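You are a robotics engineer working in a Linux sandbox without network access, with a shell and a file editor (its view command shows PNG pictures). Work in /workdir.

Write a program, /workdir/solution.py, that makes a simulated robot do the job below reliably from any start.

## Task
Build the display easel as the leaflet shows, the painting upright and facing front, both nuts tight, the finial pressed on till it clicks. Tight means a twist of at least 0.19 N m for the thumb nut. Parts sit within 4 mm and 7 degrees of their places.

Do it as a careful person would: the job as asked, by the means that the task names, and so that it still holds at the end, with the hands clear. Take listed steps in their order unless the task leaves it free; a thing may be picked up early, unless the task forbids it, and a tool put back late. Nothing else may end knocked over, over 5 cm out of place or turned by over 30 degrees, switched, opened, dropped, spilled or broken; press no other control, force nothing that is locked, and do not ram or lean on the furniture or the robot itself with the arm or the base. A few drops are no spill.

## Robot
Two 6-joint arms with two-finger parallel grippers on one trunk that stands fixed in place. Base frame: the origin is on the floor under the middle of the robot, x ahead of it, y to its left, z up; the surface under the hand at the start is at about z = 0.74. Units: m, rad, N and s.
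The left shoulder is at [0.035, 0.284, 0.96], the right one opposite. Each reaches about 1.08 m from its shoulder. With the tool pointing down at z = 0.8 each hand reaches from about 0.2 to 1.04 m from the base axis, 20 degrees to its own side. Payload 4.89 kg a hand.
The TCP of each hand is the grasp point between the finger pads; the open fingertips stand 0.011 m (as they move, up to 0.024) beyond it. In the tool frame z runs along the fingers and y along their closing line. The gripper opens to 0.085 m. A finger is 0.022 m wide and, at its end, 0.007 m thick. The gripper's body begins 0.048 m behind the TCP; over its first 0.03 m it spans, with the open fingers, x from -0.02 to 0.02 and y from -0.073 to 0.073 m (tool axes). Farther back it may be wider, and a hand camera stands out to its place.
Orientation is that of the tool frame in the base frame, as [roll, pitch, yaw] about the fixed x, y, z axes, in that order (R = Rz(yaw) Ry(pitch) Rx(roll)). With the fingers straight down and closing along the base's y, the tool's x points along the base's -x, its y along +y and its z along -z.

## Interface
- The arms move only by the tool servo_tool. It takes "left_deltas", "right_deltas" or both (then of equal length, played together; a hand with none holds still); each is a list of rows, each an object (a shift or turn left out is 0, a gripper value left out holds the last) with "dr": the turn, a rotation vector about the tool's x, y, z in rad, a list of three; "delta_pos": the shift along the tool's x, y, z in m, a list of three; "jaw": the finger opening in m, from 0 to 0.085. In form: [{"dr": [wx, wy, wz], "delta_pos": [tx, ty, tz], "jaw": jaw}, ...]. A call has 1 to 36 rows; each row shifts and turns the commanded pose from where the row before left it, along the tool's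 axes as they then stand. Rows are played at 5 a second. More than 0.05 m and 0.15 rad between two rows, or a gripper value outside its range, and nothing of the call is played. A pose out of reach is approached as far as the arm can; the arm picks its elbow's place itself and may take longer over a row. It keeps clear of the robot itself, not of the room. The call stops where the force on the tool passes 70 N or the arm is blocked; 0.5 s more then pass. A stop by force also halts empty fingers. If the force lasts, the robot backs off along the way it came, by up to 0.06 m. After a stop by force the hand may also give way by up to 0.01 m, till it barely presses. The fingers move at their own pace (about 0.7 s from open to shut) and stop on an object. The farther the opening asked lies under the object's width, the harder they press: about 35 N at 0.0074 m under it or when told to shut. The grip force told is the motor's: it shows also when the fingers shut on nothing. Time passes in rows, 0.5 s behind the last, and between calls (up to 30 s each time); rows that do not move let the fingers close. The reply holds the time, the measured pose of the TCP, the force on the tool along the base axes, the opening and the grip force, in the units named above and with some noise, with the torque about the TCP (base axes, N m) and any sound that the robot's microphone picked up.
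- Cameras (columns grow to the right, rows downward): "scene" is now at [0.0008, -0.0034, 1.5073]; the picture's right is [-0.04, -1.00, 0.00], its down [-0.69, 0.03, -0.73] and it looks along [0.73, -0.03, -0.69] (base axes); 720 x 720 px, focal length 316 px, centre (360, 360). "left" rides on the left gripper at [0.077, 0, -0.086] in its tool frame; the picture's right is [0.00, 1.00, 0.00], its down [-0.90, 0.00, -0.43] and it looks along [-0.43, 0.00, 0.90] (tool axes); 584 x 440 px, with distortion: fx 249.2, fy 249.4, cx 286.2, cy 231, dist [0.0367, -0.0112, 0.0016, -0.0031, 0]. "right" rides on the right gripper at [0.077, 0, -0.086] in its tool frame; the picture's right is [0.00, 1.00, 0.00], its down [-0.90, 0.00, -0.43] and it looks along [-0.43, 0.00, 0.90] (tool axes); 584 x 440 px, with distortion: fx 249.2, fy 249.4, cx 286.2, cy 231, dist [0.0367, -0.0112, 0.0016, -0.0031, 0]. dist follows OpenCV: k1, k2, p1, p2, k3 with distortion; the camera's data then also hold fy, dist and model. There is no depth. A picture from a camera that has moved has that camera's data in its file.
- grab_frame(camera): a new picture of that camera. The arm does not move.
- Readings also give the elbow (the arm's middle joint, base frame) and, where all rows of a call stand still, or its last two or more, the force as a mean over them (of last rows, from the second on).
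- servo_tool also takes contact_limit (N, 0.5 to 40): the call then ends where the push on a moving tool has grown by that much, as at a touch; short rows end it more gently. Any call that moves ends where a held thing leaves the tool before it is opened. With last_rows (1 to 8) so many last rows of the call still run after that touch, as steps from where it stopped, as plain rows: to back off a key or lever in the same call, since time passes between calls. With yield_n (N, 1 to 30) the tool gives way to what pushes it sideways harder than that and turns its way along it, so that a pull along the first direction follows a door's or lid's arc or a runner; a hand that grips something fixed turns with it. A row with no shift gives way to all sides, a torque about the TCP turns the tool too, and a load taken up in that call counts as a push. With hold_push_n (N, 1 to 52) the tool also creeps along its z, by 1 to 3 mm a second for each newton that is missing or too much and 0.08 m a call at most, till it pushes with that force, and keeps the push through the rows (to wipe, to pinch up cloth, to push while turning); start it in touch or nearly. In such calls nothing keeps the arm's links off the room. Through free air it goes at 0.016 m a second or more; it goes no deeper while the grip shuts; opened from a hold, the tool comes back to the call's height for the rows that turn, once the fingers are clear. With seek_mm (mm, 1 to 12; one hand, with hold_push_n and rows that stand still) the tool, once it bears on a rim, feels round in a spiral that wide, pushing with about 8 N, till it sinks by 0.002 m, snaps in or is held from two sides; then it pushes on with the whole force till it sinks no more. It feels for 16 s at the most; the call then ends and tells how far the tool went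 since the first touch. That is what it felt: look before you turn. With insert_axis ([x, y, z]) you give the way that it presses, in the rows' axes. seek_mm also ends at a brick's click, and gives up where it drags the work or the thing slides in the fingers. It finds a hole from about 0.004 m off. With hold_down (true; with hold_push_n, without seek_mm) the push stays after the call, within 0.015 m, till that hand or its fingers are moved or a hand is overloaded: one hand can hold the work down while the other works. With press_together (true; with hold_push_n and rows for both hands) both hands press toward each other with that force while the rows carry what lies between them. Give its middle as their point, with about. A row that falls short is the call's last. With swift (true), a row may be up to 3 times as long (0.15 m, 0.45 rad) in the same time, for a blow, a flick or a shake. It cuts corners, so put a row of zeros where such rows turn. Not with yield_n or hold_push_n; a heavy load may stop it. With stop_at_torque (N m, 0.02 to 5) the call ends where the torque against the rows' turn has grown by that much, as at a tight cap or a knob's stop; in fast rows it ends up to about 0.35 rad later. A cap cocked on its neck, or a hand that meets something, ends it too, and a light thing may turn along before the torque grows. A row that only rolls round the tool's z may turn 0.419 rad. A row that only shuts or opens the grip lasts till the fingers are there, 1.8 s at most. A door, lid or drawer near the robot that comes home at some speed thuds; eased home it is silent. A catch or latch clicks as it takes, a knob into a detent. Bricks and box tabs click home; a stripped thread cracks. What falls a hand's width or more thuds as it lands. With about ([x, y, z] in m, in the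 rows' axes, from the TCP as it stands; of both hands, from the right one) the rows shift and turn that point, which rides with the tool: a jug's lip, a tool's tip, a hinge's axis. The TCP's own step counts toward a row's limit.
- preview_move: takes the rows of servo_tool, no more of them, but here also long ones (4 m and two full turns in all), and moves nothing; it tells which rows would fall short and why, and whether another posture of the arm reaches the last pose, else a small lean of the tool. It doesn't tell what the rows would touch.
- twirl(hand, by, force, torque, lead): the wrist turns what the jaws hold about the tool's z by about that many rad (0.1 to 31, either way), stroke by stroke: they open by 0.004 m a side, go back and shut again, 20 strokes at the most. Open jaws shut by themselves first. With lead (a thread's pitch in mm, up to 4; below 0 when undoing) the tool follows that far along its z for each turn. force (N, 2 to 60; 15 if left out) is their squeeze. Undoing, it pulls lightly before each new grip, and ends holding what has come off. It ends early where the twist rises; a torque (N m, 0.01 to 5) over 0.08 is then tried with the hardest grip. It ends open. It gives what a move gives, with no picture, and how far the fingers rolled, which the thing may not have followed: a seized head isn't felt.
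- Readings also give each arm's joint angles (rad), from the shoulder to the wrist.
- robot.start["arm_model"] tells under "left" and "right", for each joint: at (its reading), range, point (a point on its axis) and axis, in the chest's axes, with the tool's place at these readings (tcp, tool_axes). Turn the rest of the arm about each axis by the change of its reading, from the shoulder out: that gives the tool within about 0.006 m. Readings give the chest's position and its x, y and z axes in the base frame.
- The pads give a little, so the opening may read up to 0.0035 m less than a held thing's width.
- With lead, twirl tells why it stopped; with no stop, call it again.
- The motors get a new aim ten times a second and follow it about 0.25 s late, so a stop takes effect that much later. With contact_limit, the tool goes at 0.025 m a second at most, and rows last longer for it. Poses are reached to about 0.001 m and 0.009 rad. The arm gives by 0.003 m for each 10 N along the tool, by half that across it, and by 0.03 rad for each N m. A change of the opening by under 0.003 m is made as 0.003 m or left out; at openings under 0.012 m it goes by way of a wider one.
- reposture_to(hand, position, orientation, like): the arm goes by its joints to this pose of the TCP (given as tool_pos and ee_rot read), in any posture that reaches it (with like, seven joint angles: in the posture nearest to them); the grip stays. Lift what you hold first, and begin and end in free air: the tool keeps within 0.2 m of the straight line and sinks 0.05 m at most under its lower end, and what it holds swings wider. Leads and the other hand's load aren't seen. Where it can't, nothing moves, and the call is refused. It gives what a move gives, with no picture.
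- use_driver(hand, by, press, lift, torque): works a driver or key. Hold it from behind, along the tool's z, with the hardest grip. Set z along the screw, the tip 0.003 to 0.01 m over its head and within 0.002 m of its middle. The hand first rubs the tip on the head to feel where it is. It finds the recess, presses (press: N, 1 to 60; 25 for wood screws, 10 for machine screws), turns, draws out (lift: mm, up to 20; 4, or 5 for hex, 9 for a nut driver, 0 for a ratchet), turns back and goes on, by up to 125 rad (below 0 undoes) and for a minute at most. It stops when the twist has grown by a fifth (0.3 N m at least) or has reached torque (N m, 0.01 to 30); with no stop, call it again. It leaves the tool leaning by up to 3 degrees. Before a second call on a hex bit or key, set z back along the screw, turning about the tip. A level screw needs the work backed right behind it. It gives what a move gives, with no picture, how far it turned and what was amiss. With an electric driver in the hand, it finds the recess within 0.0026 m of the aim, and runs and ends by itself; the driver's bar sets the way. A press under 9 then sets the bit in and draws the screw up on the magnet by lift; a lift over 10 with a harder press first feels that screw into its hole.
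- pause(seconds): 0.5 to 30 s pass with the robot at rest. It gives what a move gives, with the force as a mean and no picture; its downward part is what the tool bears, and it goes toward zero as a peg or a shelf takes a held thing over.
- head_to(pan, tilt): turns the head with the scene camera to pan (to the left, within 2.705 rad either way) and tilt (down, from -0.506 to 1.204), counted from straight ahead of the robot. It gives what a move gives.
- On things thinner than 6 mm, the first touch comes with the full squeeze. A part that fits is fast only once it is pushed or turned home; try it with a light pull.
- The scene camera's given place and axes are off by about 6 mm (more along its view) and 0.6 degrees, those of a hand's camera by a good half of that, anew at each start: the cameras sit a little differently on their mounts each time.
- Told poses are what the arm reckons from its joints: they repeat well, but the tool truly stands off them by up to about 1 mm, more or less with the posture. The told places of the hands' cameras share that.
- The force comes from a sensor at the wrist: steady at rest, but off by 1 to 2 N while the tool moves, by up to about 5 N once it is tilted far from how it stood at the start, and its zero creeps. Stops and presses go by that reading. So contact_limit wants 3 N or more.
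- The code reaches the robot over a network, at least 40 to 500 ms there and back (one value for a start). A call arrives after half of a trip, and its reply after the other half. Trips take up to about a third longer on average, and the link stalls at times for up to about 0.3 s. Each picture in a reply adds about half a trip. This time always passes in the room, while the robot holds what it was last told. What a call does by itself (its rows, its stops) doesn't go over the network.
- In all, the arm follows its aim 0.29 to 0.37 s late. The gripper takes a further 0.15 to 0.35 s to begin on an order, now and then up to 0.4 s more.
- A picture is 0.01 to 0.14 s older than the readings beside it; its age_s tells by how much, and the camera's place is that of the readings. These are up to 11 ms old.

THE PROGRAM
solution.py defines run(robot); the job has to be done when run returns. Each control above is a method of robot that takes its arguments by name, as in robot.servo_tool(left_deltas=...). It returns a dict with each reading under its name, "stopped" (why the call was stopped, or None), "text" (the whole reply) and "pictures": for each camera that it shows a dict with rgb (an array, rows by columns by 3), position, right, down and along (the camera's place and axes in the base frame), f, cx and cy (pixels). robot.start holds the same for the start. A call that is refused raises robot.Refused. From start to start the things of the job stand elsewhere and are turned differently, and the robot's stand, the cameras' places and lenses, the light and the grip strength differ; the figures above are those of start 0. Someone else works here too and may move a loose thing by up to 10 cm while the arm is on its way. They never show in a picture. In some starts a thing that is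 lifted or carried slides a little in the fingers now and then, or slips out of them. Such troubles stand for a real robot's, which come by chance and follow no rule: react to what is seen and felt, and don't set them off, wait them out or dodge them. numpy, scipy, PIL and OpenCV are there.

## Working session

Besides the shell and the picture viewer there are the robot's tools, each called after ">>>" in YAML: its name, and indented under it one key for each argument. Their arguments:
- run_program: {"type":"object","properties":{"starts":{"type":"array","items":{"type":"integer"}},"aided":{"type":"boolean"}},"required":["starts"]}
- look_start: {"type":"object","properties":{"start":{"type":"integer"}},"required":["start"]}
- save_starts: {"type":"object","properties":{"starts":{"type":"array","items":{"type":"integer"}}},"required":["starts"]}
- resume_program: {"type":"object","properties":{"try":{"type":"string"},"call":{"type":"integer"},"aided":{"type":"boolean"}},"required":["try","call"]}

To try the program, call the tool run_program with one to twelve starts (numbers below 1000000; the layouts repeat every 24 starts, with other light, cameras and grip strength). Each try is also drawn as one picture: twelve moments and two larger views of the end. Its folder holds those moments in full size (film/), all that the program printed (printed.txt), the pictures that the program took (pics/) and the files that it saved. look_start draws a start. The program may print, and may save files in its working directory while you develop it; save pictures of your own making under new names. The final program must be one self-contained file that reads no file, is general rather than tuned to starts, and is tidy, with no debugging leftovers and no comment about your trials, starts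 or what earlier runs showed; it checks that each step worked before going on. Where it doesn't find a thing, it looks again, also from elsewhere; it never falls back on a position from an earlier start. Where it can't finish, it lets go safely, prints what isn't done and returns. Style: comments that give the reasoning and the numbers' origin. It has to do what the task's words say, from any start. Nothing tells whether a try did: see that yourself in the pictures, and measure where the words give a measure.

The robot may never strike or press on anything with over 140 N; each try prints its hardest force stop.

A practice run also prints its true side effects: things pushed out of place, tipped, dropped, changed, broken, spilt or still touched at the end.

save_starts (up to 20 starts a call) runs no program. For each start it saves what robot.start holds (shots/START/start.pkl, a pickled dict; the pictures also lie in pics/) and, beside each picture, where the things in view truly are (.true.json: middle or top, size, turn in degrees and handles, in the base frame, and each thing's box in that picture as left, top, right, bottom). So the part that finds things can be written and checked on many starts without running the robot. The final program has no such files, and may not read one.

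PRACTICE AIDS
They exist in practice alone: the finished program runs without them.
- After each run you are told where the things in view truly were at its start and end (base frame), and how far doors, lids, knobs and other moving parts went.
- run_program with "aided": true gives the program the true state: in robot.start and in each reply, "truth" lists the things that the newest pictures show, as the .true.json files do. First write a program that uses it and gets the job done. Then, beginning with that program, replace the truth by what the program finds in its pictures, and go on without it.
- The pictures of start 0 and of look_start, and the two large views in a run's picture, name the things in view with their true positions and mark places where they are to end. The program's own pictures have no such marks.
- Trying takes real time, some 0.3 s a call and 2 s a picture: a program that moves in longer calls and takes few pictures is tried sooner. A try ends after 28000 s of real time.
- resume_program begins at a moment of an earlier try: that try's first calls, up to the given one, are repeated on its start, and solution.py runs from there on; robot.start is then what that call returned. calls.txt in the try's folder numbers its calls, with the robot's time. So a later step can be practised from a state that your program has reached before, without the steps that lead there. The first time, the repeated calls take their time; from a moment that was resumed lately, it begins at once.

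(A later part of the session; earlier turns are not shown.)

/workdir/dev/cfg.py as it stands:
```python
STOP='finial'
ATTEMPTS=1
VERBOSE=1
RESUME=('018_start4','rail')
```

```bash
cd /workdir; cat dev/mk.sh dev/z_dev.py dev/dv.py dev/mock.py; ls; ls runs
```

```text
#!/bin/bash
# mk.sh [final | 'CFG python']
cd /workdir
if [ "$1" = final ]; then cat src/[a-y]_*.py > solution.py; else echo -e "$1" > dev/cfg.py; cat src/[a-y]_*.py dev/z_dev.py > solution.py; fi
python -m py_compile solution.py && wc -l solution.py


# ======================= DEV HOOKS =======================
import pickle, os, sys, time, functools
np.set_printoptions(precision=1, suppress=True, linewidth=200)
CFG = {}
exec(open('/workdir/dev/cfg.py').read(), CFG)
class Stop(Exception): pass
class Counting:
    def __init__(s, robot, n): s.r, s.n, s.last, s.t, s.truth, s.start, s.Refused, s.reply = robot, n, n, robot.start['time_s'], robot.start.get('truth'), robot.start, robot.Refused, robot.start
    def __getattr__(s, name):
        f = getattr(s.r, name)
        def call(**k):
            s.n += 1; r = f(**k)
            if 'left_tool_pos' in r: s.last = s.n; s.t = r['time_s']; s.reply = r
            if r.get('truth'): s.truth = r['truth']
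            snd = [l for l in r['text'].split('\n') if 'sound' in l.lower() or 'heard' in l.lower()]
            if snd: log('SOUND', snd)
            if name not in ('servo_tool', 'grab_frame'): log(name, {a: b for a, b in r.items() if not a.startswith(('left_', 'right_', 'chest', 'head', 'text', 'truth', 'pictures', 'time')) and 'joints allow' not in a})
            elif r.get('stopped') and 'as was asked' not in r['stopped']: log('STOP', r['stopped'][:110])
            return r
        return call
R = None
def log(*a): print(f'[{R.n}]', *a, flush=True)
KIND={'easel base':'base','easel upright':'upright','easel mast':'mast','ledge peg':'peg','easel ledge':'ledge','lighthouse painting':'painting','canvas clamp':'clamp','easel top rail':'rail','thumb nut':'nut','mast finial':'finial'}
def terr(p):
    c = [t for t in R.truth or [] if KIND.get(t['name']) == p.kind]
    if not c: return ''
    t = min(c, key=lambda t: norm(np.array(t['centre']) * 1000 - p.middle))
    return f"e{np.round(p.middle - np.array(t['centre']) * 1000).astype(int).tolist()}".replace(' ', '')
_view = Rig.view
def view(self, camera, picture=None):
    picture = picture or self.robot.grab_frame(camera=camera)['pictures'][camera]
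    v = _view(self, camera, picture); v.n = R.n; v.raw = np.asarray(picture['rgb'])
    pickle.dump(dict(camera=camera, picture={k: (cv2.imencode('.png', v.raw)[1] if k == 'rgb' else x) for k, x in picture.items()}, mount=self.mounts[camera], boxes=(v.robot_boxes.poses, v.robot_boxes.halves),
        things=[(t.kind, t.pose) for t in self.things], arms=[(a.pose, a.opening, a.part and self.things.index(a.part)) for a in self.arms]), open(f'v{R.n:03d}{camera[0]}.pkl', 'wb'))
    return v
Rig.view = view
_measure = Builder.measure
def measure(self, views, arm=None, *a, **k):
    before = arm and arm.in_hand; b0 = self.base.pose
    fit = _measure(self, views, arm, *a, **k)
    pickle.dump(dict(views=[(f'v{v.n:03d}{v.camera[0]}', v.pose) for v in views], things=[(t.kind, t.pose) for t in self.rig.things], held=arm and self.rig.things.index(arm.part)), open(f'm{R.n:03d}.pkl', 'wb'))
    if CFG.get('VERBOSE', 1):
        p = arm.part if arm else list(self.built.values())[-1] if self.built else self.base
        log(' meas', p.kind, f'{fit.agreement(p):.2f}', terr(p), 'hand', difference(before, arm.in_hand) if arm else '', 'base', difference(b0, self.base.pose)[[0, 1, 5]], f'{fit.agreement(self.base):.2f}')
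    return fit
Builder.measure = measure
_push = Builder.push
def push(self, arm, goal, *a, **k):
    f0 = arm.force; r = _push(self, arm, goal, *a, **k)
    if CFG.get('VERBOSE', 1): log(' push', f'short {r:.1f}', 'dF', arm.force - f0)
    return r
Builder.push = push
_pick = Bench.pick
def pick(self, part, grasp):
    T = grasp.tool(part.pose); p0 = part.middle
    log('pick', part.kind, grasp.arm.side, [h is grasp.hold for h in HOLDS[part.kind]].index(True), p0.round(), 'z', T[:3, 2], f'lean {grasp.lean}' if grasp.lean else '', f't={R.t:.0f}')
    _pick(self, part, grasp)
    if CFG.get('VERBOSE', 1): log(' held', f'{grasp.arm.opening:.1f}')
Bench.pick = pick
_still = Bench.still_there
def still_there(self, part, view, reach):
    t = Part(part.kind, part.pose); a = Fit([view], [t], [lying(t, reach)], [x for x in self.rig.things if x is not part]).agreement(t); d = t.middle - part.middle
    r = _still(self, part, view, reach)
    if not r or CFG.get('VERBOSE', 1) > 1 or a < 0.5 or view.filled(t) < 0.95 and part.kind != 'painting': log(' look', r, f'{a:.2f} fill {view.filled(t):.2f}', d)
    return r
Bench.still_there = still_there
def save(b, name):
    T = b.rig.things
    pickle.dump(dict(call=R.last, things=[(t.kind, t.pose) for t in T], loose=[T.index(p) for p in b.bench.loose], built={k: T.index(p) for k, p in b.built.items()}, base=b.base and T.index(b.base),
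        site=b.site, free=b.bench.free, mounts=b.rig.mounts, extra={k: v for k, v in vars(b).items() if k not in ('rig', 'bench', 'base', 'site', 'built')}), open(f's_{name}.pkl', 'wb'))
    log('== done', name, 'call', R.last, f't={R.t:.0f}')
def load(b, d):
    T = b.rig.things = [Part(*t) for t in d['things']]
    b.bench.loose = [T[i] for i in d['loose']]; b.built = {k: T[i] for k, i in d['built'].items()}
    b.base = None if d['base'] is None else T[d['base']]; b.site = d['site']; b.bench.free = d['free']; b.rig.mounts = d['mounts']; vars(b).update(d.get('extra', {}))
_attempt = Builder.attempt
SKIP = [None]
def attempt(self, action, *a):
    name = (a[0].name if a else action.__name__).replace(' ', '')
    if SKIP[0]:
        if SKIP[0] == name: SKIP[0] = None
        return
    _attempt(self, action, *a)
    if name == 'survey' and R.start.get('truth'):
        log('survey', [(p.kind, terr(p)) for p in self.bench.loose if terr(p) and max(map(abs, eval(terr(p)[1:]))) > 2])
    save(self, name)
    if name == CFG.get('STOP'): log({st.name: difference(self.base.pose @ st.seat, self.built[st.name].pose).round(1).tolist() for st in STEPS if st.name in self.built})
    if name == CFG.get('STOP'): raise Stop
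Builder.attempt = attempt
_init = Builder.__init__
def init(self, robot):
    _init(self, robot)
    if CFG.get('RESUME'):
        load(self, pickle.load(open('/workdir/runs/%s/s_%s.pkl' % CFG['RESUME'], 'rb'))); SKIP[0] = CFG['RESUME'][1]
Builder.__init__ = init
ATTEMPTS = CFG.get('ATTEMPTS', ATTEMPTS)
if CFG.get('PATCH'): exec(CFG['PATCH'])
_run = run
def run(robot):
    global R
    R = Counting(robot, pickle.load(open('/workdir/runs/%s/s_%s.pkl' % CFG['RESUME'], 'rb'))['call'] if CFG.get('RESUME') else 0)
    t = time.process_time()
    try: _run(R)
    except Stop: pass
    log(f'end t={R.t:.0f} cpu={time.process_time() - t:.0f}')
import sys,glob,pickle,time,os
sys.path.insert(0,'/workdir/dev')
if os.path.exists('/workdir/dev/a.png'): os.remove('/workdir/dev/a.png')
exec(compile(''.join(open(_f).read() for _f in sorted(glob.glob('/workdir/src/[a-y]_*.py'))),'/workdir/solution.py','exec'))
np.set_printoptions(precision=2, suppress=True, linewidth=200)
def rpose(r,h): return frame(Rotation.from_euler('xyz',r[h+'_ee_rot']).as_matrix(),np.array(r[h+'_tool_pos'])*1000)
def oldview(run,name,mounts=None):
    f=glob.glob(f'/workdir/runs/{run}/snap_{name}_*.pkl')[0]; cam=f[:-4].split('_')[-1]
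    d=pickle.load(open(f,'rb')); r=d['reply']; B=Boxes()
    if 'left_tool_pos' in r:
        for h in('left','right'): B=B+(finger_boxes(r[h+'_grip_width']*1000)+HAND_BODY).moved(rpose(r,h))
    v=View(cam,d,np.eye(4) if mounts is None else mounts[cam],B); v.reply=r; v.raw=d['rgb']; v.name=name
    return v
KIND={'easel base':'base','easel upright':'upright','easel mast':'mast','ledge peg':'peg','easel ledge':'ledge','lighthouse painting':'painting','canvas clamp':'clamp','easel top rail':'rail','thumb nut':'nut','mast finial':'finial'}
def truepart(t):
    k=KIND.get(t['name']) or ('holder' if t['size'][:2]==[0.1,0.06] else 'rest' if t['size'][:2]==[0.09,0.032] else None)
    if k is None: return None
    R=rz(t['yaw'])
    if k in('upright','mast') and t['tilt']>45: R=R@rx(-90)
    M=shift(*np.array(t['centre'])*1000)@R@shift(*-SHAPES[k].middle)
    if k=='rest': M[2,3]=740
    return Part(k,M)
def trueparts(s):
    from layouts import things
    return [p for p in map(truepart,things(s%24)) if p]
def overlay(v,parts,sc=3,crop=None,others=(),gain=1.0,flip=True):
    im=v.raw if hasattr(v,'raw') else v.rgb
    im=cv2.resize(np.clip(np.asarray(im,float)[:,:,::-1]*gain,0,255).astype(np.uint8),None,fx=sc,fy=sc,interpolation=cv2.INTER_CUBIC)
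    allp=[]
    for p in parts:
        P,W=v.edges_of(p,list(parts)+list(others))
        if len(P)==0: continue
        for a in v.project(P):
            cv2.circle(im,tuple(np.rint(((a+0.5)*sc-0.5)*8).astype(int).tolist()),8,(0,255,0),-1,cv2.LINE_AA,3); allp.append(a)
    if crop is not None:
        if np.isscalar(crop): a=np.array(allp); crop=[*(a.min(0)-crop),*(a.max(0)+crop)] if len(a) else [0,0,999,999]
        x0,y0,x1,y1=[max(0,int(c*sc)) for c in crop]; im=im[y0:y1,x0:x1]
    if flip and v.camera!='scene': im=im[::-1,::-1]
    return np.ascontiguousarray(im)
def around(v,point,w,h=None):
    c=v.project(np.array(point,float)); h=h or w; return [c[0]-w,c[1]-h,c[0]+w,c[1]+h]
def sheet(ims,width=1700,out='/workdir/dev/a.png'):
    rows=[[]];x=0
    for i in ims:
        if x+i.shape[1]>width and rows[-1]: rows.append([]);x=0
        rows[-1].append(i);x+=i.shape[1]+3
    from ortho import row,stack
    stack([row(r) for r in rows],out)
def err(a,b):
    d=difference(a.pose@shift(*a.shape.middle),b.pose@shift(*b.shape.middle)); return np.r_[b.middle-a.middle,a.pose[:3,:3]@d[3:]]
def why(rig,arm,pose,opening,things):
    j=solve_joints(arm.side,pose)
    if joint_margin(j)<0: return f'reach {j}'
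    out=[]
    for nm,B in (('fing',finger_boxes(opening).moved(pose)),('body',HAND_BODY.moved(pose)),('link',link_boxes(arm.side,j))):
        g=[(B.gap(t.boxes),t.kind) for t in things]+[(B.gap(TABLE_BOX),'table')]
        out.append('%s %.0f %s'%(nm,*min(g)))
    return f'm{joint_margin(j):.0f} '+', '.join(out)
def top(things,arms=(),out='/workdir/dev/a.png'):
    im=np.full((800,1500,3),255,np.uint8)
    def dr(B,c):
        for C in B.corners(): cv2.polylines(im,[cv2.convexHull(np.rint(np.c_[750-C[:,1],1250-C[:,0]]).astype(np.int32))],True,c,1)
    for t in things: dr(t.boxes,(0,0,0))
    for B in arms: dr(B,(0,0,255))
    cv2.imwrite(out,im)
def loadv(run,name):
    if isinstance(name,int): name=os.path.basename(glob.glob(f'/workdir/runs/{run}/v{name:03d}?.pkl')[0])[:-4]
    d=pickle.load(open(f'/workdir/runs/{run}/{name}.pkl','rb')); p=d['picture']; p['rgb']=cv2.imdecode(p['rgb'],1)
    v=View(d['camera'],p,d['mount'],Boxes(*d['boxes'])); v.raw=p['rgb']; v.things=[Part(*t) for t in d['things']]; v.arms=d['arms']; v.name=name
    return v
def loadm(run,n):
    d=pickle.load(open(f'/workdir/runs/{run}/m{n:03d}.pkl','rb')); T=[Part(*t) for t in d['things']]; V=[]
    for name,pose in d['views']:
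        v=loadv(run,name); v.pose=pose; V.append(v)
    return V,T,(T[d['held']] if d['held'] is not None else None)
def label(im,t):
    cv2.putText(im,str(t),(4,18),cv2.FONT_HERSHEY_SIMPLEX,0.6,(255,255,255),2); return im
def showm(run,ns,sc=1.0,w=None,gain=1.0,width=1760,pt=None):
    ims=[]
    for n in ns:
        V,T,H=loadm(run,n)
        for v in V: ims.append(label(overlay(v,T,sc,None if w is None else around(v,H.pose[:3,3] if pt is None else pt,w),gain=gain),f'{n} {v.name}'))
    sheet(ims,width)
def showv(run,ns,sc=1.0,w=None,gain=1.0,width=1760,pt=None,ov=False):
    ims=[]
    for n in ns:
        v=loadv(run,n); ims.append(label(overlay(v,v.things if ov else [],sc,None if w is None else around(v,pt,w),gain=gain),v.name))
    sheet(ims,width)
def loads(run,name):
    from mock import Mock
    d=pickle.load(open(f'/workdir/runs/{run}/s_{name}.pkl','rb')); b=Builder(Mock(0))
    T = b.rig.things = [Part(*t) for t in d['things']]
    b.bench.loose = [T[i] for i in d['loose']]; b.built = {k: T[i] for k, i in d['built'].items()}
    b.base = None if d['base'] is None else T[d['base']]; b.site = d['site']; b.bench.free = d['free']; b.rig.mounts = d['mounts']
    for a in b.rig.arms: a.pose=a.home
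    return b
def report(b):
    for st in STEPS:
        if st.name in b.built: print(st.name,difference(b.base.pose@st.seat,b.built[st.name].pose))
from dv import *
import warnings; warnings.filterwarnings("ignore")
class Mock:
    class Refused(Exception): pass
    def __init__(s,seed):
        s.start=pickle.load(open(f'/workdir/shots/{seed}/start.pkl','rb')); s.P={h:rpose(s.start,h) for h in('left','right')}; s.w={'left':85.,'right':85.}; s.t=0; s.width=None
    def reply(s):
        r={'stopped':None}
        for h in s.P:
            r[h+'_tool_pos']=s.P[h][:3,3]/1000; r[h+'_ee_rot']=Rotation.from_matrix(s.P[h][:3,:3]).as_euler('xyz'); r[h+'_grip_width']=s.w[h]/1000; r[h+'_wrist_force']=r[h+'_ft_torque']=np.zeros(3)
        return r
    def servo_tool(s,left_deltas=(),right_deltas=(),**k):
        for h,rows in(('left',left_deltas),('right',right_deltas)):
            for r in rows:
                d=np.r_[np.array(r.get('delta_pos',[0,0,0]))*1000,np.degrees(r.get('dr',[0,0,0]))]
                assert norm(d[:3])<=50 and norm(d[3:])<=8.59,d
                s.P[h]=s.P[h]@twist(d); s.t+=0.2
                if 'jaw' in r: s.w[h]=r['jaw']*1000 or s.width
        s.t+=0.7
        return s.reply()
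def true_scene(seed):
    P=[p for p in trueparts(seed) if p.kind not in('holder','rest')]
    pa=[p for p in P if p.kind=='painting'][0]; pg=[p for p in P if p.kind=='peg']; m=(pg[0].pose+pg[1].pose)/2
    for p in P:
        if p.kind not in STANDS: p.pose[2,3]+=TABLE-p.boxes.corners()[...,2].min()
    F=[Part('holder',shift(*pa.pose[:2,3],740)@rz(heading(pa.pose[:,0]))),Part('rest',shift(*(m@shift(y=-22))[:2,3],740)@rz(heading(m[:,0])))]
    return P,F
def main(seed):
  if 1:
    t=time.time(); R=Mock(seed); b=Builder(R); P,F=true_scene(seed); b.rig.things=P+F; b.bench.loose=list(P); b.bench.free=(GRID_X>600)&(abs(GRID_Y)<600)
    log=[]
    class FF:
        def agreement(s,p): return 1
    b.rig.view=lambda c,picture=None: 1; b.bench.still_there=lambda p,v,r: True; import dv; dv.Fit=lambda *a,**k: FF(); b.measure=lambda *a,**k: FF()
    pick=b.bench.pick
    def pk(part,g):
        R.width=g.hold.width; T=g.tool(part.pose); tilt=np.degrees(np.arcsin(T[2,0]*-1))
        log.append(f"{part.kind[:3]}{'' if b.base else '*'}:{g.arm.side[0]}{[h is g.hold for h in HOLDS[part.kind]].index(True)},{heading(T[:,1])-90:.0f},{tilt:.0f}"+(f',l{g.lean}' if g.lean else '')); pick(part,g)
    b.bench.pick=pk
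    aim=b.rig.aim
    def am(arm,pt,az,el,*a):
        v=aim(arm,pt,az,el,*a); c=apply(arm.pose,CAMERA_IN_TOOL[:3,3]); d=pt-c; e=(heading(d)-az,np.degrees(np.arcsin(-d[2]/norm(d)))-el,norm(d)-200)
        if v is None: log.append('NOAIM')
        elif abs(e[0])+abs(e[1])+e[2]/3>25: log.append('(%.0f,%.0f,%.0f)'%e)
        return v
    b.rig.aim=am
    try:
        list(b.bench.look_round(b.rig.arms,LOOKOUTS[:3]))
        b.place_base(); b.rig.park(*b.rig.arms); b.fetch_outliers()
        for st in STEPS: b.install(st)
    except Trouble as e: log.append('!!!! '+str(e))
    print(seed,b.site[:2,3],' '.join(log),f'sim {R.t:.0f} cpu {time.time()-t:.0f}',flush=True)
    return b
if __name__=='__main__':
  for seed in map(int,sys.argv[1:]): main(seed)
__pycache__
dev
pics
runs
shots
solution.py
src
start0
002_start1
004_start0
005_start0
006_start0
007_start0
008_start20
009_start0
010_start0
011_start1
011_start10
011_start16
011_start2
011_start3
011_start7
012_start4
012_start6
013_start4
014_start4
015_start4
016_start4
017_start4
018_start4
019_start4
020_start4
021_start4
```

```bash
cd /workdir; cat runs/021_start4/printed.txt | cut -c1-260; ls runs/021_start4 | head -50; tail -30 runs/021_start4/calls.txt | cut -c1-200
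```

```text
[391] pick nut left 3 [790. 357. 747.] z [ 0.  0. -1.]  t=698
[400]  held 25.6
[407]  meas nut 0.39 e[-1,1,1] hand [ 0.5  0.5  0.2  0.  -0.   0. ] base [-0.9  0.9  0.1] 0.65
[413]  meas nut 0.42 e[-1,1,1] hand [ 0. -0.  0. -0.  0. -0.] base [-0.4 -0.   0. ] 0.59
[416]  meas nut 0.44 e[-1,1,1] hand [ 0.  -0.  -0.1 -0.  -0.  -0. ] base [-0.   0.1  0.1] 0.57
[419]  meas nut 0.48 e[-1,1,1] hand [-0.1 -0.1  0.1  0.   0.  -0. ] base [ 0.3 -0.1 -0. ] 0.59
[421]  push short 8.3 dF [ 0.  -0.7  1.7]
[429]  meas nut 0.48 e[-1,1,1] hand [-0.2 -0.1 -0.   0.   0.   0. ] base [-0.1  0.4 -0. ] 0.66
[435]  meas nut 0.42 e[-1,1,0] hand [ 0.2  0.1 -0.1  0.   0.   0. ] base [-0.2 -0.1  0.1] 0.58
[441]  meas nut 0.43 e[-2,1,0] hand [-0.1 -0.1 -0.2  0.   0.   0. ] base [ 0.2 -0.  -0. ] 0.58
[447]  meas nut 0.46 e[-1,1,1] hand [ 0.2  0.2  0.3  0.  -0.  -0. ] base [-0.1 -0.1  0.1] 0.62
[450]  meas nut 0.47 e[-1,1,1] hand [-0.1 -0.1 -0.3 -0.   0.  -0. ] base [-0.   0.1 -0.1] 0.57
[452]  push short 2.8 dF [ 0.4 -0.4  0.7]
[0.07, -0.03, 4.88, 0.18, -0.01, 64.05] [0.7 0.3 3.3] [0.04, -0.01, 0.04]
[460] twirl {'stopped': None, 'fingers rolled': 15.882, 'strokes': 6}
[1.37, 0.98, 4.0, 0.58, 0.55, 9.57] [ 0.5  0.8 -0.1] [-0.07, 0.02, 0.01] 863.6
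[461] twirl {'stopped': None, 'fingers rolled': 15.708, 'strokes': 6}
[2.96, 1.61, 6.59, -0.25, 0.65, 8.83] [ 0.5 -0.1 -0.2] [0.03, 0.0, 0.01] 927.8
[462] twirl {'stopped': 'the twist at the wrist rose to the torque asked for', 'fingers rolled': 1.379, 'strokes': 3}
[2.68, 1.2, 6.79, -0.66, 0.43, -83.71] [0.6 0.2 0.2] [-0.02, 0.04, 0.01] 952.1
[0.0, 0.0, 0.0, 0.0, 0.0, -0.0] [0.9 0.5 0.2] [-0.08, 0.07, 0.01]
[0.17, 0.14, 0.0, 0.12, -0.13, 1.49] [0.8 0.6 0.4] [0.02, 0.05, 0.23]
[-0.22, 0.05, 0.0, 0.24, 0.04, 3.09] [0.7 2.9 0.7] [0.01, 0.05, 0.36]
[-0.02, 0.1, 0.1, 0.08, 0.01, 5.39] [1.  0.8 0.5] [-0.04, 0.09, 0.32]
[0.06, 0.22, 0.2, 0.2, -0.11, 7.28] [0.8 0.6 0.8] [-0.03, 0.0, 0.32]
[-0.19, -0.04, 0.2, 0.04, -0.14, 9.51] [0.2 0.3 0. ] [0.0, 0.11, 0.26]
[-0.22, 0.05, 0.3, 0.05, -0.16, 11.8] [ 0.7  0.4 -0.2] [0.0, 0.06, 0.11]
[474]  meas nut 0.64 e[1,0,1] hand  base [ 0.1  0.  -0.3] 0.69
[475] == done leftnut call 475 t=970
[475] pick nut left 3 [855. 310. 747.] z [ 0.  0. -1.]  t=970
[484]  held 26.0
[488] pick nut right 0 [640. 275. 747.] z [ 0.  0. -1.]  t=994
[499]  held 25.6
[507]  meas nut 0.43 e[0,0,1] hand [ 0.1  0.7  1.4 -0.  -0.  -0. ] base [ 0.2  0.1 -0.1] 0.67
[513]  meas nut 0.53 e[0,0,0] hand [-0.  -0.4 -0.5 -0.  -0.   0. ] base [-0.1 -0.2  0.1] 0.62
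[519]  meas nut 0.47 e[0,0,0] hand [-0.  -0.4  0.1  0.  -0.  -0. ] base [-0.  0.  0.] 0.63
[524]  meas nut 0.51 e[-1,0,0] hand [ 0.1  0.1 -0.4  0.   0.   0. ] base [-0.  -0.1 -0. ] 0.61
[526]  push short 3.0 dF [ 0.  -0.1  1.1]
[-0.24, 0.55, 4.71, 0.11, 0.13, 64.26] [ 0.4 -1.6  0.4] [0.29, -0.33, 0.02]
[531] twirl {'stopped': None, 'fingers rolled': 15.882, 'strokes': 6}
[0.74, 2.21, 2.71, 0.29, 0.28, 9.4] [-0.6 -1.7  0.6] [0.26, -0.1, 0.0] 1139.9
[532] twirl {'stopped': None, 'fingers rolled': 15.708, 'strokes': 6}
[1.09, 2.96, 5.21, 0.3, 0.22, 8.88] [-0.1 -2.   0.1] [0.31, -0.01, -0.02] 1205.1
[533] twirl {'stopped': 'the twist at the wrist rose to the torque asked for', 'fingers rolled': 1.396, 'strokes': 3}
[1.82, 3.4, 5.61, 0.13, 0.21, -70.59] [-0.1 -1.2  0.8] [0.22, -0.02, 0.0] 1229.0
[0.0, 0.0, 0.0, -0.0, -0.0, 0.0] [-0.3 -1.3  1.4] [0.22, 0.06, 0.02]
[0.0, 0.0, 0.1, -0.0, 0.0, 1.55] [ 0.2 -1.8  0.5] [0.27, 0.02, 0.26]
[0.0, 0.0, 0.2, -0.05, -0.0, 3.27] [-0.2 -1.9  0.5] [0.24, 0.0, 0.43]
[0.0, 0.0, 0.2, 0.01, 0.0, 5.27] [-0.4 -1.9  0.4] [0.25, -0.05, 0.44]
[0.0, 0.0, 0.2, 0.01, 0.0, 7.05] [-0.1 -1.9  0.2] [0.25, 0.01, 0.49]
[0.0, 0.0, 0.3, -0.0, 0.0, 8.94] [-0.3 -1.9  0.3] [0.26, -0.03, 0.48]
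[0.05, -0.08, 0.3, 0.01, 0.01, 10.94] [-0.2 -1.7  0.2] [0.24, -0.04, 0.51]
[545]  meas nut 0.77 e[1,-1,0] hand  base [0.4 0.6 0.2] 0.52
[546] == done rightnut call 546 t=1246
[546] pick finial left 3 [973. 346. 754.] z [ 0.1  0.1 -1. ]  t=1246
[548]  look True 0.42 fill 1.00 [0.4 0.6 0. ]
[550]  look True 0.41 fill 1.00 [-0.  0.  0.]
[553]  look True 0.34 fill 1.00 [-0.1  0.6  0. ]
[555]  held 24.3
[562]  meas finial 0.42 e[0,1,0] hand [-0.9 -0.8  1.2 -0.   0.  -0. ] base [-0.8 -1.1 -0.3] 0.74
[568]  meas finial 0.42 e[0,1,0] hand [ 0.1  0.2  0.1  0.  -0.   0. ] base [ 0.  -0.5 -0. ] 0.75
[574]  meas finial 0.42 e[0,0,0] hand [-0.   0.  -0.3  0.  -0.  -0. ] base [-0.1 -0.1 -0. ] 0.75
[575]  push short 12.8 dF [0.2 0.2 1.8]
finial 4 0.8182988626091117 [0.1 0.6 1.9] 24.299999999999997
[577]  meas finial 0.43 e[0,0,0] hand [-0.1  0.  -0.6  0.   0.   0. ] base [-0.2  0.1 -0. ] 0.74
[578]  push short 12.1 dF [-0.3  0.   0.2]
finial 10 0.11668438865291897 [-0.2  0.6  2.1] 24.299999999999997
[580]  meas finial 0.38 e[0,1,0] hand [ 0.   0.1 -0.2 -0.   0.  -0. ] base [ 0.   0.2 -0. ] 0.74
[581] SOUND ['heard: snap']
[581]  push short 10.4 dF [ 0.4  0.1 16.7]
finial 20 -1.6096075013417366 [ 0.2  0.7 18.8] 24.299999999999997
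[583]  meas finial 0.43 e[0,1,0] hand [-0.5 -0.5  0.4  0.  -0.   0. ] base [-0.1 -0.3  0. ] 0.76
[584]  push short 4.1 dF [ 0.4 -9.   5.6]
finial 30 -7.9154698698681605 [ 0.6 -8.3 24.4] 23.900000000000002
[586]  meas finial 0.27 e[0,0,-10] hand [ 1.4  0.9 -1.3 -0.  -0.   0. ] base [-0.6  0.1  0.1] 0.67
[590]  meas finial 0.29 e[1,-1,-9] hand  base [0.7 0.3 0. ] 0.69
[592] == done finial call 592 t=1316
[592] {'left upright': [0.0, -0.4, -0.2, 0.1, -0.2, 0.7], 'mast': [0.4, -0.3, -0.3, 0.7, -1.1, -1.2], 'right upright': [-0.2, -0.9, -0.7, -0.5, 0.5, -1.6], 'right peg': [0.9, -2.9, -0.4, 9.8, 0.3, 0.6], 'left peg': [-2.9, -3.1, -3.5, 8.9, 0.4, 4.9], 'ledge': [
[592] end t=1316 cpu=26
calls.txt
film
film.png
m407.pkl
m413.pkl
m416.pkl
m419.pkl
m429.pkl
m435.pkl
m441.pkl
m447.pkl
m450.pkl
m474.pkl
m507.pkl
m513.pkl
m519.pkl
m524.pkl
m545.pkl
m562.pkl
m568.pkl
m574.pkl
m577.pkl
m580.pkl
m583.pkl
m586.pkl
m590.pkl
pics
printed.txt
s_finial.pkl
s_leftnut.pkl
s_rightnut.pkl
solution.py
v393l.pkl
v395l.pkl
v398l.pkl
v402l.pkl
v404r.pkl
v407r.pkl
v412l.pkl
v413r.pkl
v415l.pkl
v416r.pkl
v418l.pkl
v419r.pkl
v424l.pkl
v426r.pkl
v429r.pkl
v434l.pkl
v435r.pkl
v440l.pkl
563 1280.8 s servo_tool
564 1281.8 s servo_tool
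565 1282.7 s servo_tool
566 1283.6 s servo_tool
567 1283.7 s grab_frame
568 1283.9 s grab_frame
569 1285.7 s servo_tool
570 1286.6 s servo_tool
571 1287.5 s servo_tool
572 1288.5 s servo_tool
573 1288.6 s grab_frame
574 1288.7 s grab_frame
575 1292.0 s servo_tool
576 1292.0 s grab_frame
577 1292.2 s grab_frame
578 1294.7 s servo_tool
579 1294.8 s grab_frame
580 1294.9 s grab_frame
581 1297.5 s servo_tool
582 1297.6 s grab_frame
583 1297.7 s grab_frame
584 1300.4 s servo_tool
585 1300.5 s grab_frame
586 1300.7 s grab_frame
587 1303.6 s servo_tool
588 1305.2 s servo_tool
589 1305.2 s grab_frame
590 1305.4 s grab_frame
591 1310.5 s servo_tool
592 1316.3 s servo_tool
```

View /workdir/start0/pics/000_scene.png

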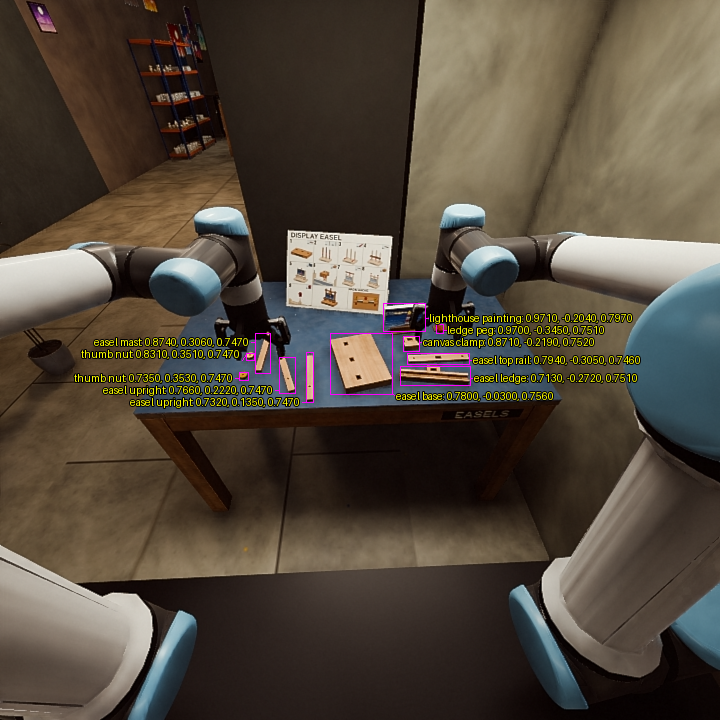

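```bash
cd /workdir; grep -h -E "pick|push|SOUND|STOP|Trouble" runs/01[3-8]_start4/printed.txt | cut -c1-170; grep -l -i "mean" runs/*/printed.txt; grep -h -i "mean" runs/*/printed.txt | head -5 | cut -c1-400; cat runs/020_start4/printed.txt | tail -22 | cut -c1-220
```

```text
[34] pick upright left 0 [777.  99. 747.] z [-0.2  0.  -1. ]  t=0
[62]  push short 2.5 dF [ 0.1 -0.1  6. ]
[68] pick mast left 2 [835. 265. 747.] z [-0.2 -0.  -1. ]  t=166
Trouble: the fingers met something beside the mast
[76] pick mast left 2 [835. 273. 747.] z [-0.2 -0.  -1. ]  t=180
Trouble: the mast is not where it should be
[68] pick mast left 2 [835. 265. 747.] z [-0.2 -0.  -1. ]  t=166
Trouble: the mast is not where it should be
[82] pick mast left 1 [919. 252. 747.] z [ 0.  0. -1.]  t=193
[120]  push short 2.9 dF [-1.2  0.2  6.7]
[126] pick upright left 0 [862. 210. 747.] z [-0.1 -0.  -1. ]  t=261
[159]  push short 2.9 dF [0.4 0.  7.1]
[165] pick peg right 0 [ 864. -401.  751.] z [ 0.4 -0.3 -0.9]  t=322
[191]  push short 1.1 dF [-2.1  0.   0.2]
[197] pick peg right 0 [ 894. -363.  751.] z [ 0.4 -0.3 -0.9]  t=368
Trouble: the peg is not where it should be
Trouble: the peg is nowhere to be seen
[197] pick peg right 0 [ 894. -363.  751.] z [ 0.4 -0.3 -0.9]  t=368
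[217]  push short 1.3 dF [-3.4  0.2  0.7]
Trouble: no way to move the ledge
[223] pick ledge right 1 [ 707. -463.  751.] z [-0. -0. -1.]  t=414
[258]  push short 1.2 dF [ 0.3  0.1 -0.2]
[260]  push short 1.5 dF [-0.4 -0.6  0.5]
[261]  push short 0.7 dF [-0.2  0.2 -1.2]
[262]  push short 2.1 dF [-1.8  0.5  5.4]
[268] pick painting right 1 [ 971. -264.  796.] z [ 0.1  0.  -1. ] lean 8 t=497
[297]  push short 0.8 dF [0.1 0.2 1.4]
[303] pick clamp right 0 [ 704. -279.  752.] z [ 0.2 -0.1 -1. ]  t=555
[326]  push short 1.2 dF [-0.9  0.3  2.2]
[332] pick rail right 1 [ 776. -334.  746.] z [-0. -0. -1.]  t=611
[362]  push short -0.3 dF [ 0.1 -0.2 -0.5]
[385]  push short 2.4 dF [ 0.  -0.2  4.7]
runs/019_start4/printed.txt
left_mean force: [0.44, 0.41, 0.71]
right_mean force: [-0.93, -0.52, -0.96]
nut short 5.873230185261254
[-0.11, -0.21, 5.68, 0.36, -0.19, -63.95] [0.6 0.6 4.1] [-0.11, 0.04, 0.01]
[-0.43, -0.52, 4.7, 0.21, 0.08, -127.8] [0.9 0.1 3. ] [0.01, 0.01, 0.04]
[-1.1, -0.35, 4.7, 0.16, -0.63, 168.03] [ 0.8 -0.1  4.3] [0.16, -0.32, 0.04]
[-0.38, -0.55, 4.18, 0.21, -0.56, 103.97] [ 1.  -0.3  3.2] [-0.07, -0.22, 0.03]
[-1.28, -0.64, 4.26, 0.43, -0.32, 40.08] [0.4 0.5 2.7] [-0.06, -0.07, 0.03]
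[440] pause {'stopped': None}
[-1.34, -0.65, 4.36, 0.41, -0.37, 40.2] [0.15, 0.49, 0.04]
[442] pause {'stopped': None}
[-1.24, -0.55, 4.36, 0.41, -0.37, 40.32] [0.05, 0.55, -2.41]
[444] pause {'stopped': None}
[-1.34, -0.24, 4.96, 0.41, -0.37, 40.32] [0.06, 0.52, -2.25]
[446] twirl {'stopped': None, 'fingers rolled': 15.533, 'strokes': 6}
[0.68, 3.74, 0.86, 0.94, 0.93, 50.13] [ 0.7 -0.2  0.4] [0.05, 0.05, 0.01] 841.0
[448] twirl {'stopped': None, 'fingers rolled': 15.708, 'strokes': 6}
[2.02, 8.84, -0.34, 1.38, 1.84, 50.36] [0.9 0.3 0.2] [-0.03, 0.09, 0.03] 905.2
[450] twirl {'stopped': 'the twist at the wrist rose to the torque asked for', 'fingers rolled': 2.443, 'strokes': 3}
[2.59, 10.35, 1.9, 5.12, 6.53, 97.31] [ 0.6 -0.2 -0.6] [0.04, 0.04, 0.02] 931.8
[455]  meas nut 0.20 e[8,-6,1] hand  base [-1.   3.2 -2.3] 0.65
[456] == done leftnut call 456 t=942
[456] {'left upright': [-0.4, -0.2, 0.3, 0.1, 0.1, -0.1], 'mast': [0.3, -0.3, -0.1, 0.9, -0.0, -0.1], 'right upright': [0.0, -0.4, -0.7, 1.3, 0.5, 0.7], 'right peg': [-1.2, -0.9, -3.5, 2.8, 0.5, -1.4], 'left peg': [1.2, 
[456] end t=942 cpu=6
```

```bash
cd /workdir; grep -n -A22 "def put_in_nut" runs/020_start4/solution.py | cut -c1-200; grep -B12 -A6 "left_mean force" runs/019_start4/printed.txt | cut -c1-200 | head -50; ls runs/021_start4/film runs/021_start4/pics | head -30; ls dev
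```

```text
1478:    def put_in_nut(self, step, arm):
1479-        rig = self.rig
1480-        rig.park(rig.other(arm))
1481-        print('q', solve_joints(arm.side, arm.pose), arm.force)
1482-        print('nut short', self.push(arm, self.target(step), 4))
1483-        for k in range(5):
1484-            rig.play(arm, [arm.tool_for(arm.part.pose @ rz(-a)) for a in range(8, 65, 8)], hold_push_n=4)
1485-            print(np.round(difference(self.target(step), arm.part.pose), 2).tolist(), arm.force, np.round(arm.torque, 3).tolist())
1486-        for k in range(3):
1487-            rig.slide(arm, shift(z=1) @ arm.pose, 10)
1488-            print(np.round(difference(self.target(step), arm.part.pose), 2).tolist(), rig.read(rig.robot.pause(seconds=0.6))[f'{arm.side}_mean force'])
1489-        rig.slide(arm, shift(z=-2) @ arm.pose, 10)
1490-        for _ in range(4):
1491-            reply = rig.read(rig.robot.twirl(hand=arm.side, by=31, force=15, torque=0.25, lead=1))
1492-            print(np.round(difference(self.target(step), arm.part.pose), 2).tolist(), arm.force, np.round(arm.torque, 3).tolist(), reply['time_s'])
1493-            rig.view(arm.side)
1494-            if reply['stopped']:
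1495-                break
1496-        return True
1497-
1498-    def install(self, step):
1499-        rig, bench = self.rig, self.bench
1500-        options = [(self.direct_grasp(step, part, part.pose), part) for part in bench.of_kind(step.kind)]
[400]  held 25.6
[407]  meas nut 0.37 e[0,0,0] hand [-1.  -1.1 -0.7 -1.5  0.5 -0. ] base [-0.7 -0.1 -0. ] 0.65
[413]  meas nut 0.41 e[0,0,1] hand [-0.9 -0.9  1.4 -0.4  0.3  0. ] base [-0.   0.  -0.1] 0.58
[418]  meas nut 0.42 e[-1,1,1] hand [-0.  -0.1  0.1 -0.2  0.1  0. ] base [-0.2 -0.1 -0. ] 0.58
[419]  push short 12.1 dF [0.3 0.4 0.9]
nut short 12.139159630006114
[420] SOUND ['heard: thud']
[420] twirl {'stopped': 'the grip shut on nothing', 'heard': 'thud', 'fingers rolled': 2.269, 'strokes': 2}
time_s: 761.7
left_tool_pos: [0.7304, 0.0345, 0.9923]
left_ee_rot: [-3.126, 0.029, -3.06]
left_wrist_force: [0.3, 0.5, 0.7]
left_mean force: [0.44, 0.41, 0.71]
left_ft_torque: [-0.02, -0.02, 0.0]
left_grip_width: 0.0
left_grip_force: 30.6
left_joint angles: [0.347, 0.675, 0.0, 1.051, 1.761, 1.569, 0.428]
left_elbow: [0.3081, 0.3229, 1.291]
right_tool_pos: [0.7544, -0.0382, 1.0401]
runs/021_start4/film:
00_693s.png
01_730s.png
02_769s.png
03_864s.png
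04_928s.png
05_977s.png
06_977s.png
07_1031s.png
08_1140s.png
09_1205s.png
10_1269s.png
11_1316s.png

runs/021_start4/pics:
447_left.json
447_left.png
449_left.json
449_left.png
452_left.json
452_left.png
456_left.json
456_left.png
458_right.json
458_right.png
461_right.json
461_right.png
467_left.json
467_left.png
468_right.json
__pycache__
a.png
b.png
cfg.py
dv.py
fit005.pkl
kin0.py
layouts.png
layouts.py
lib0.py
mk.sh
mock.py
mont.py
o1.txt
o2.txt
ortho.py
prof.out
t.py
t1.py
t2.py
t3.py
t4.py
t5.py
t6.py
t7.py
t8.py
z_dev.py
```

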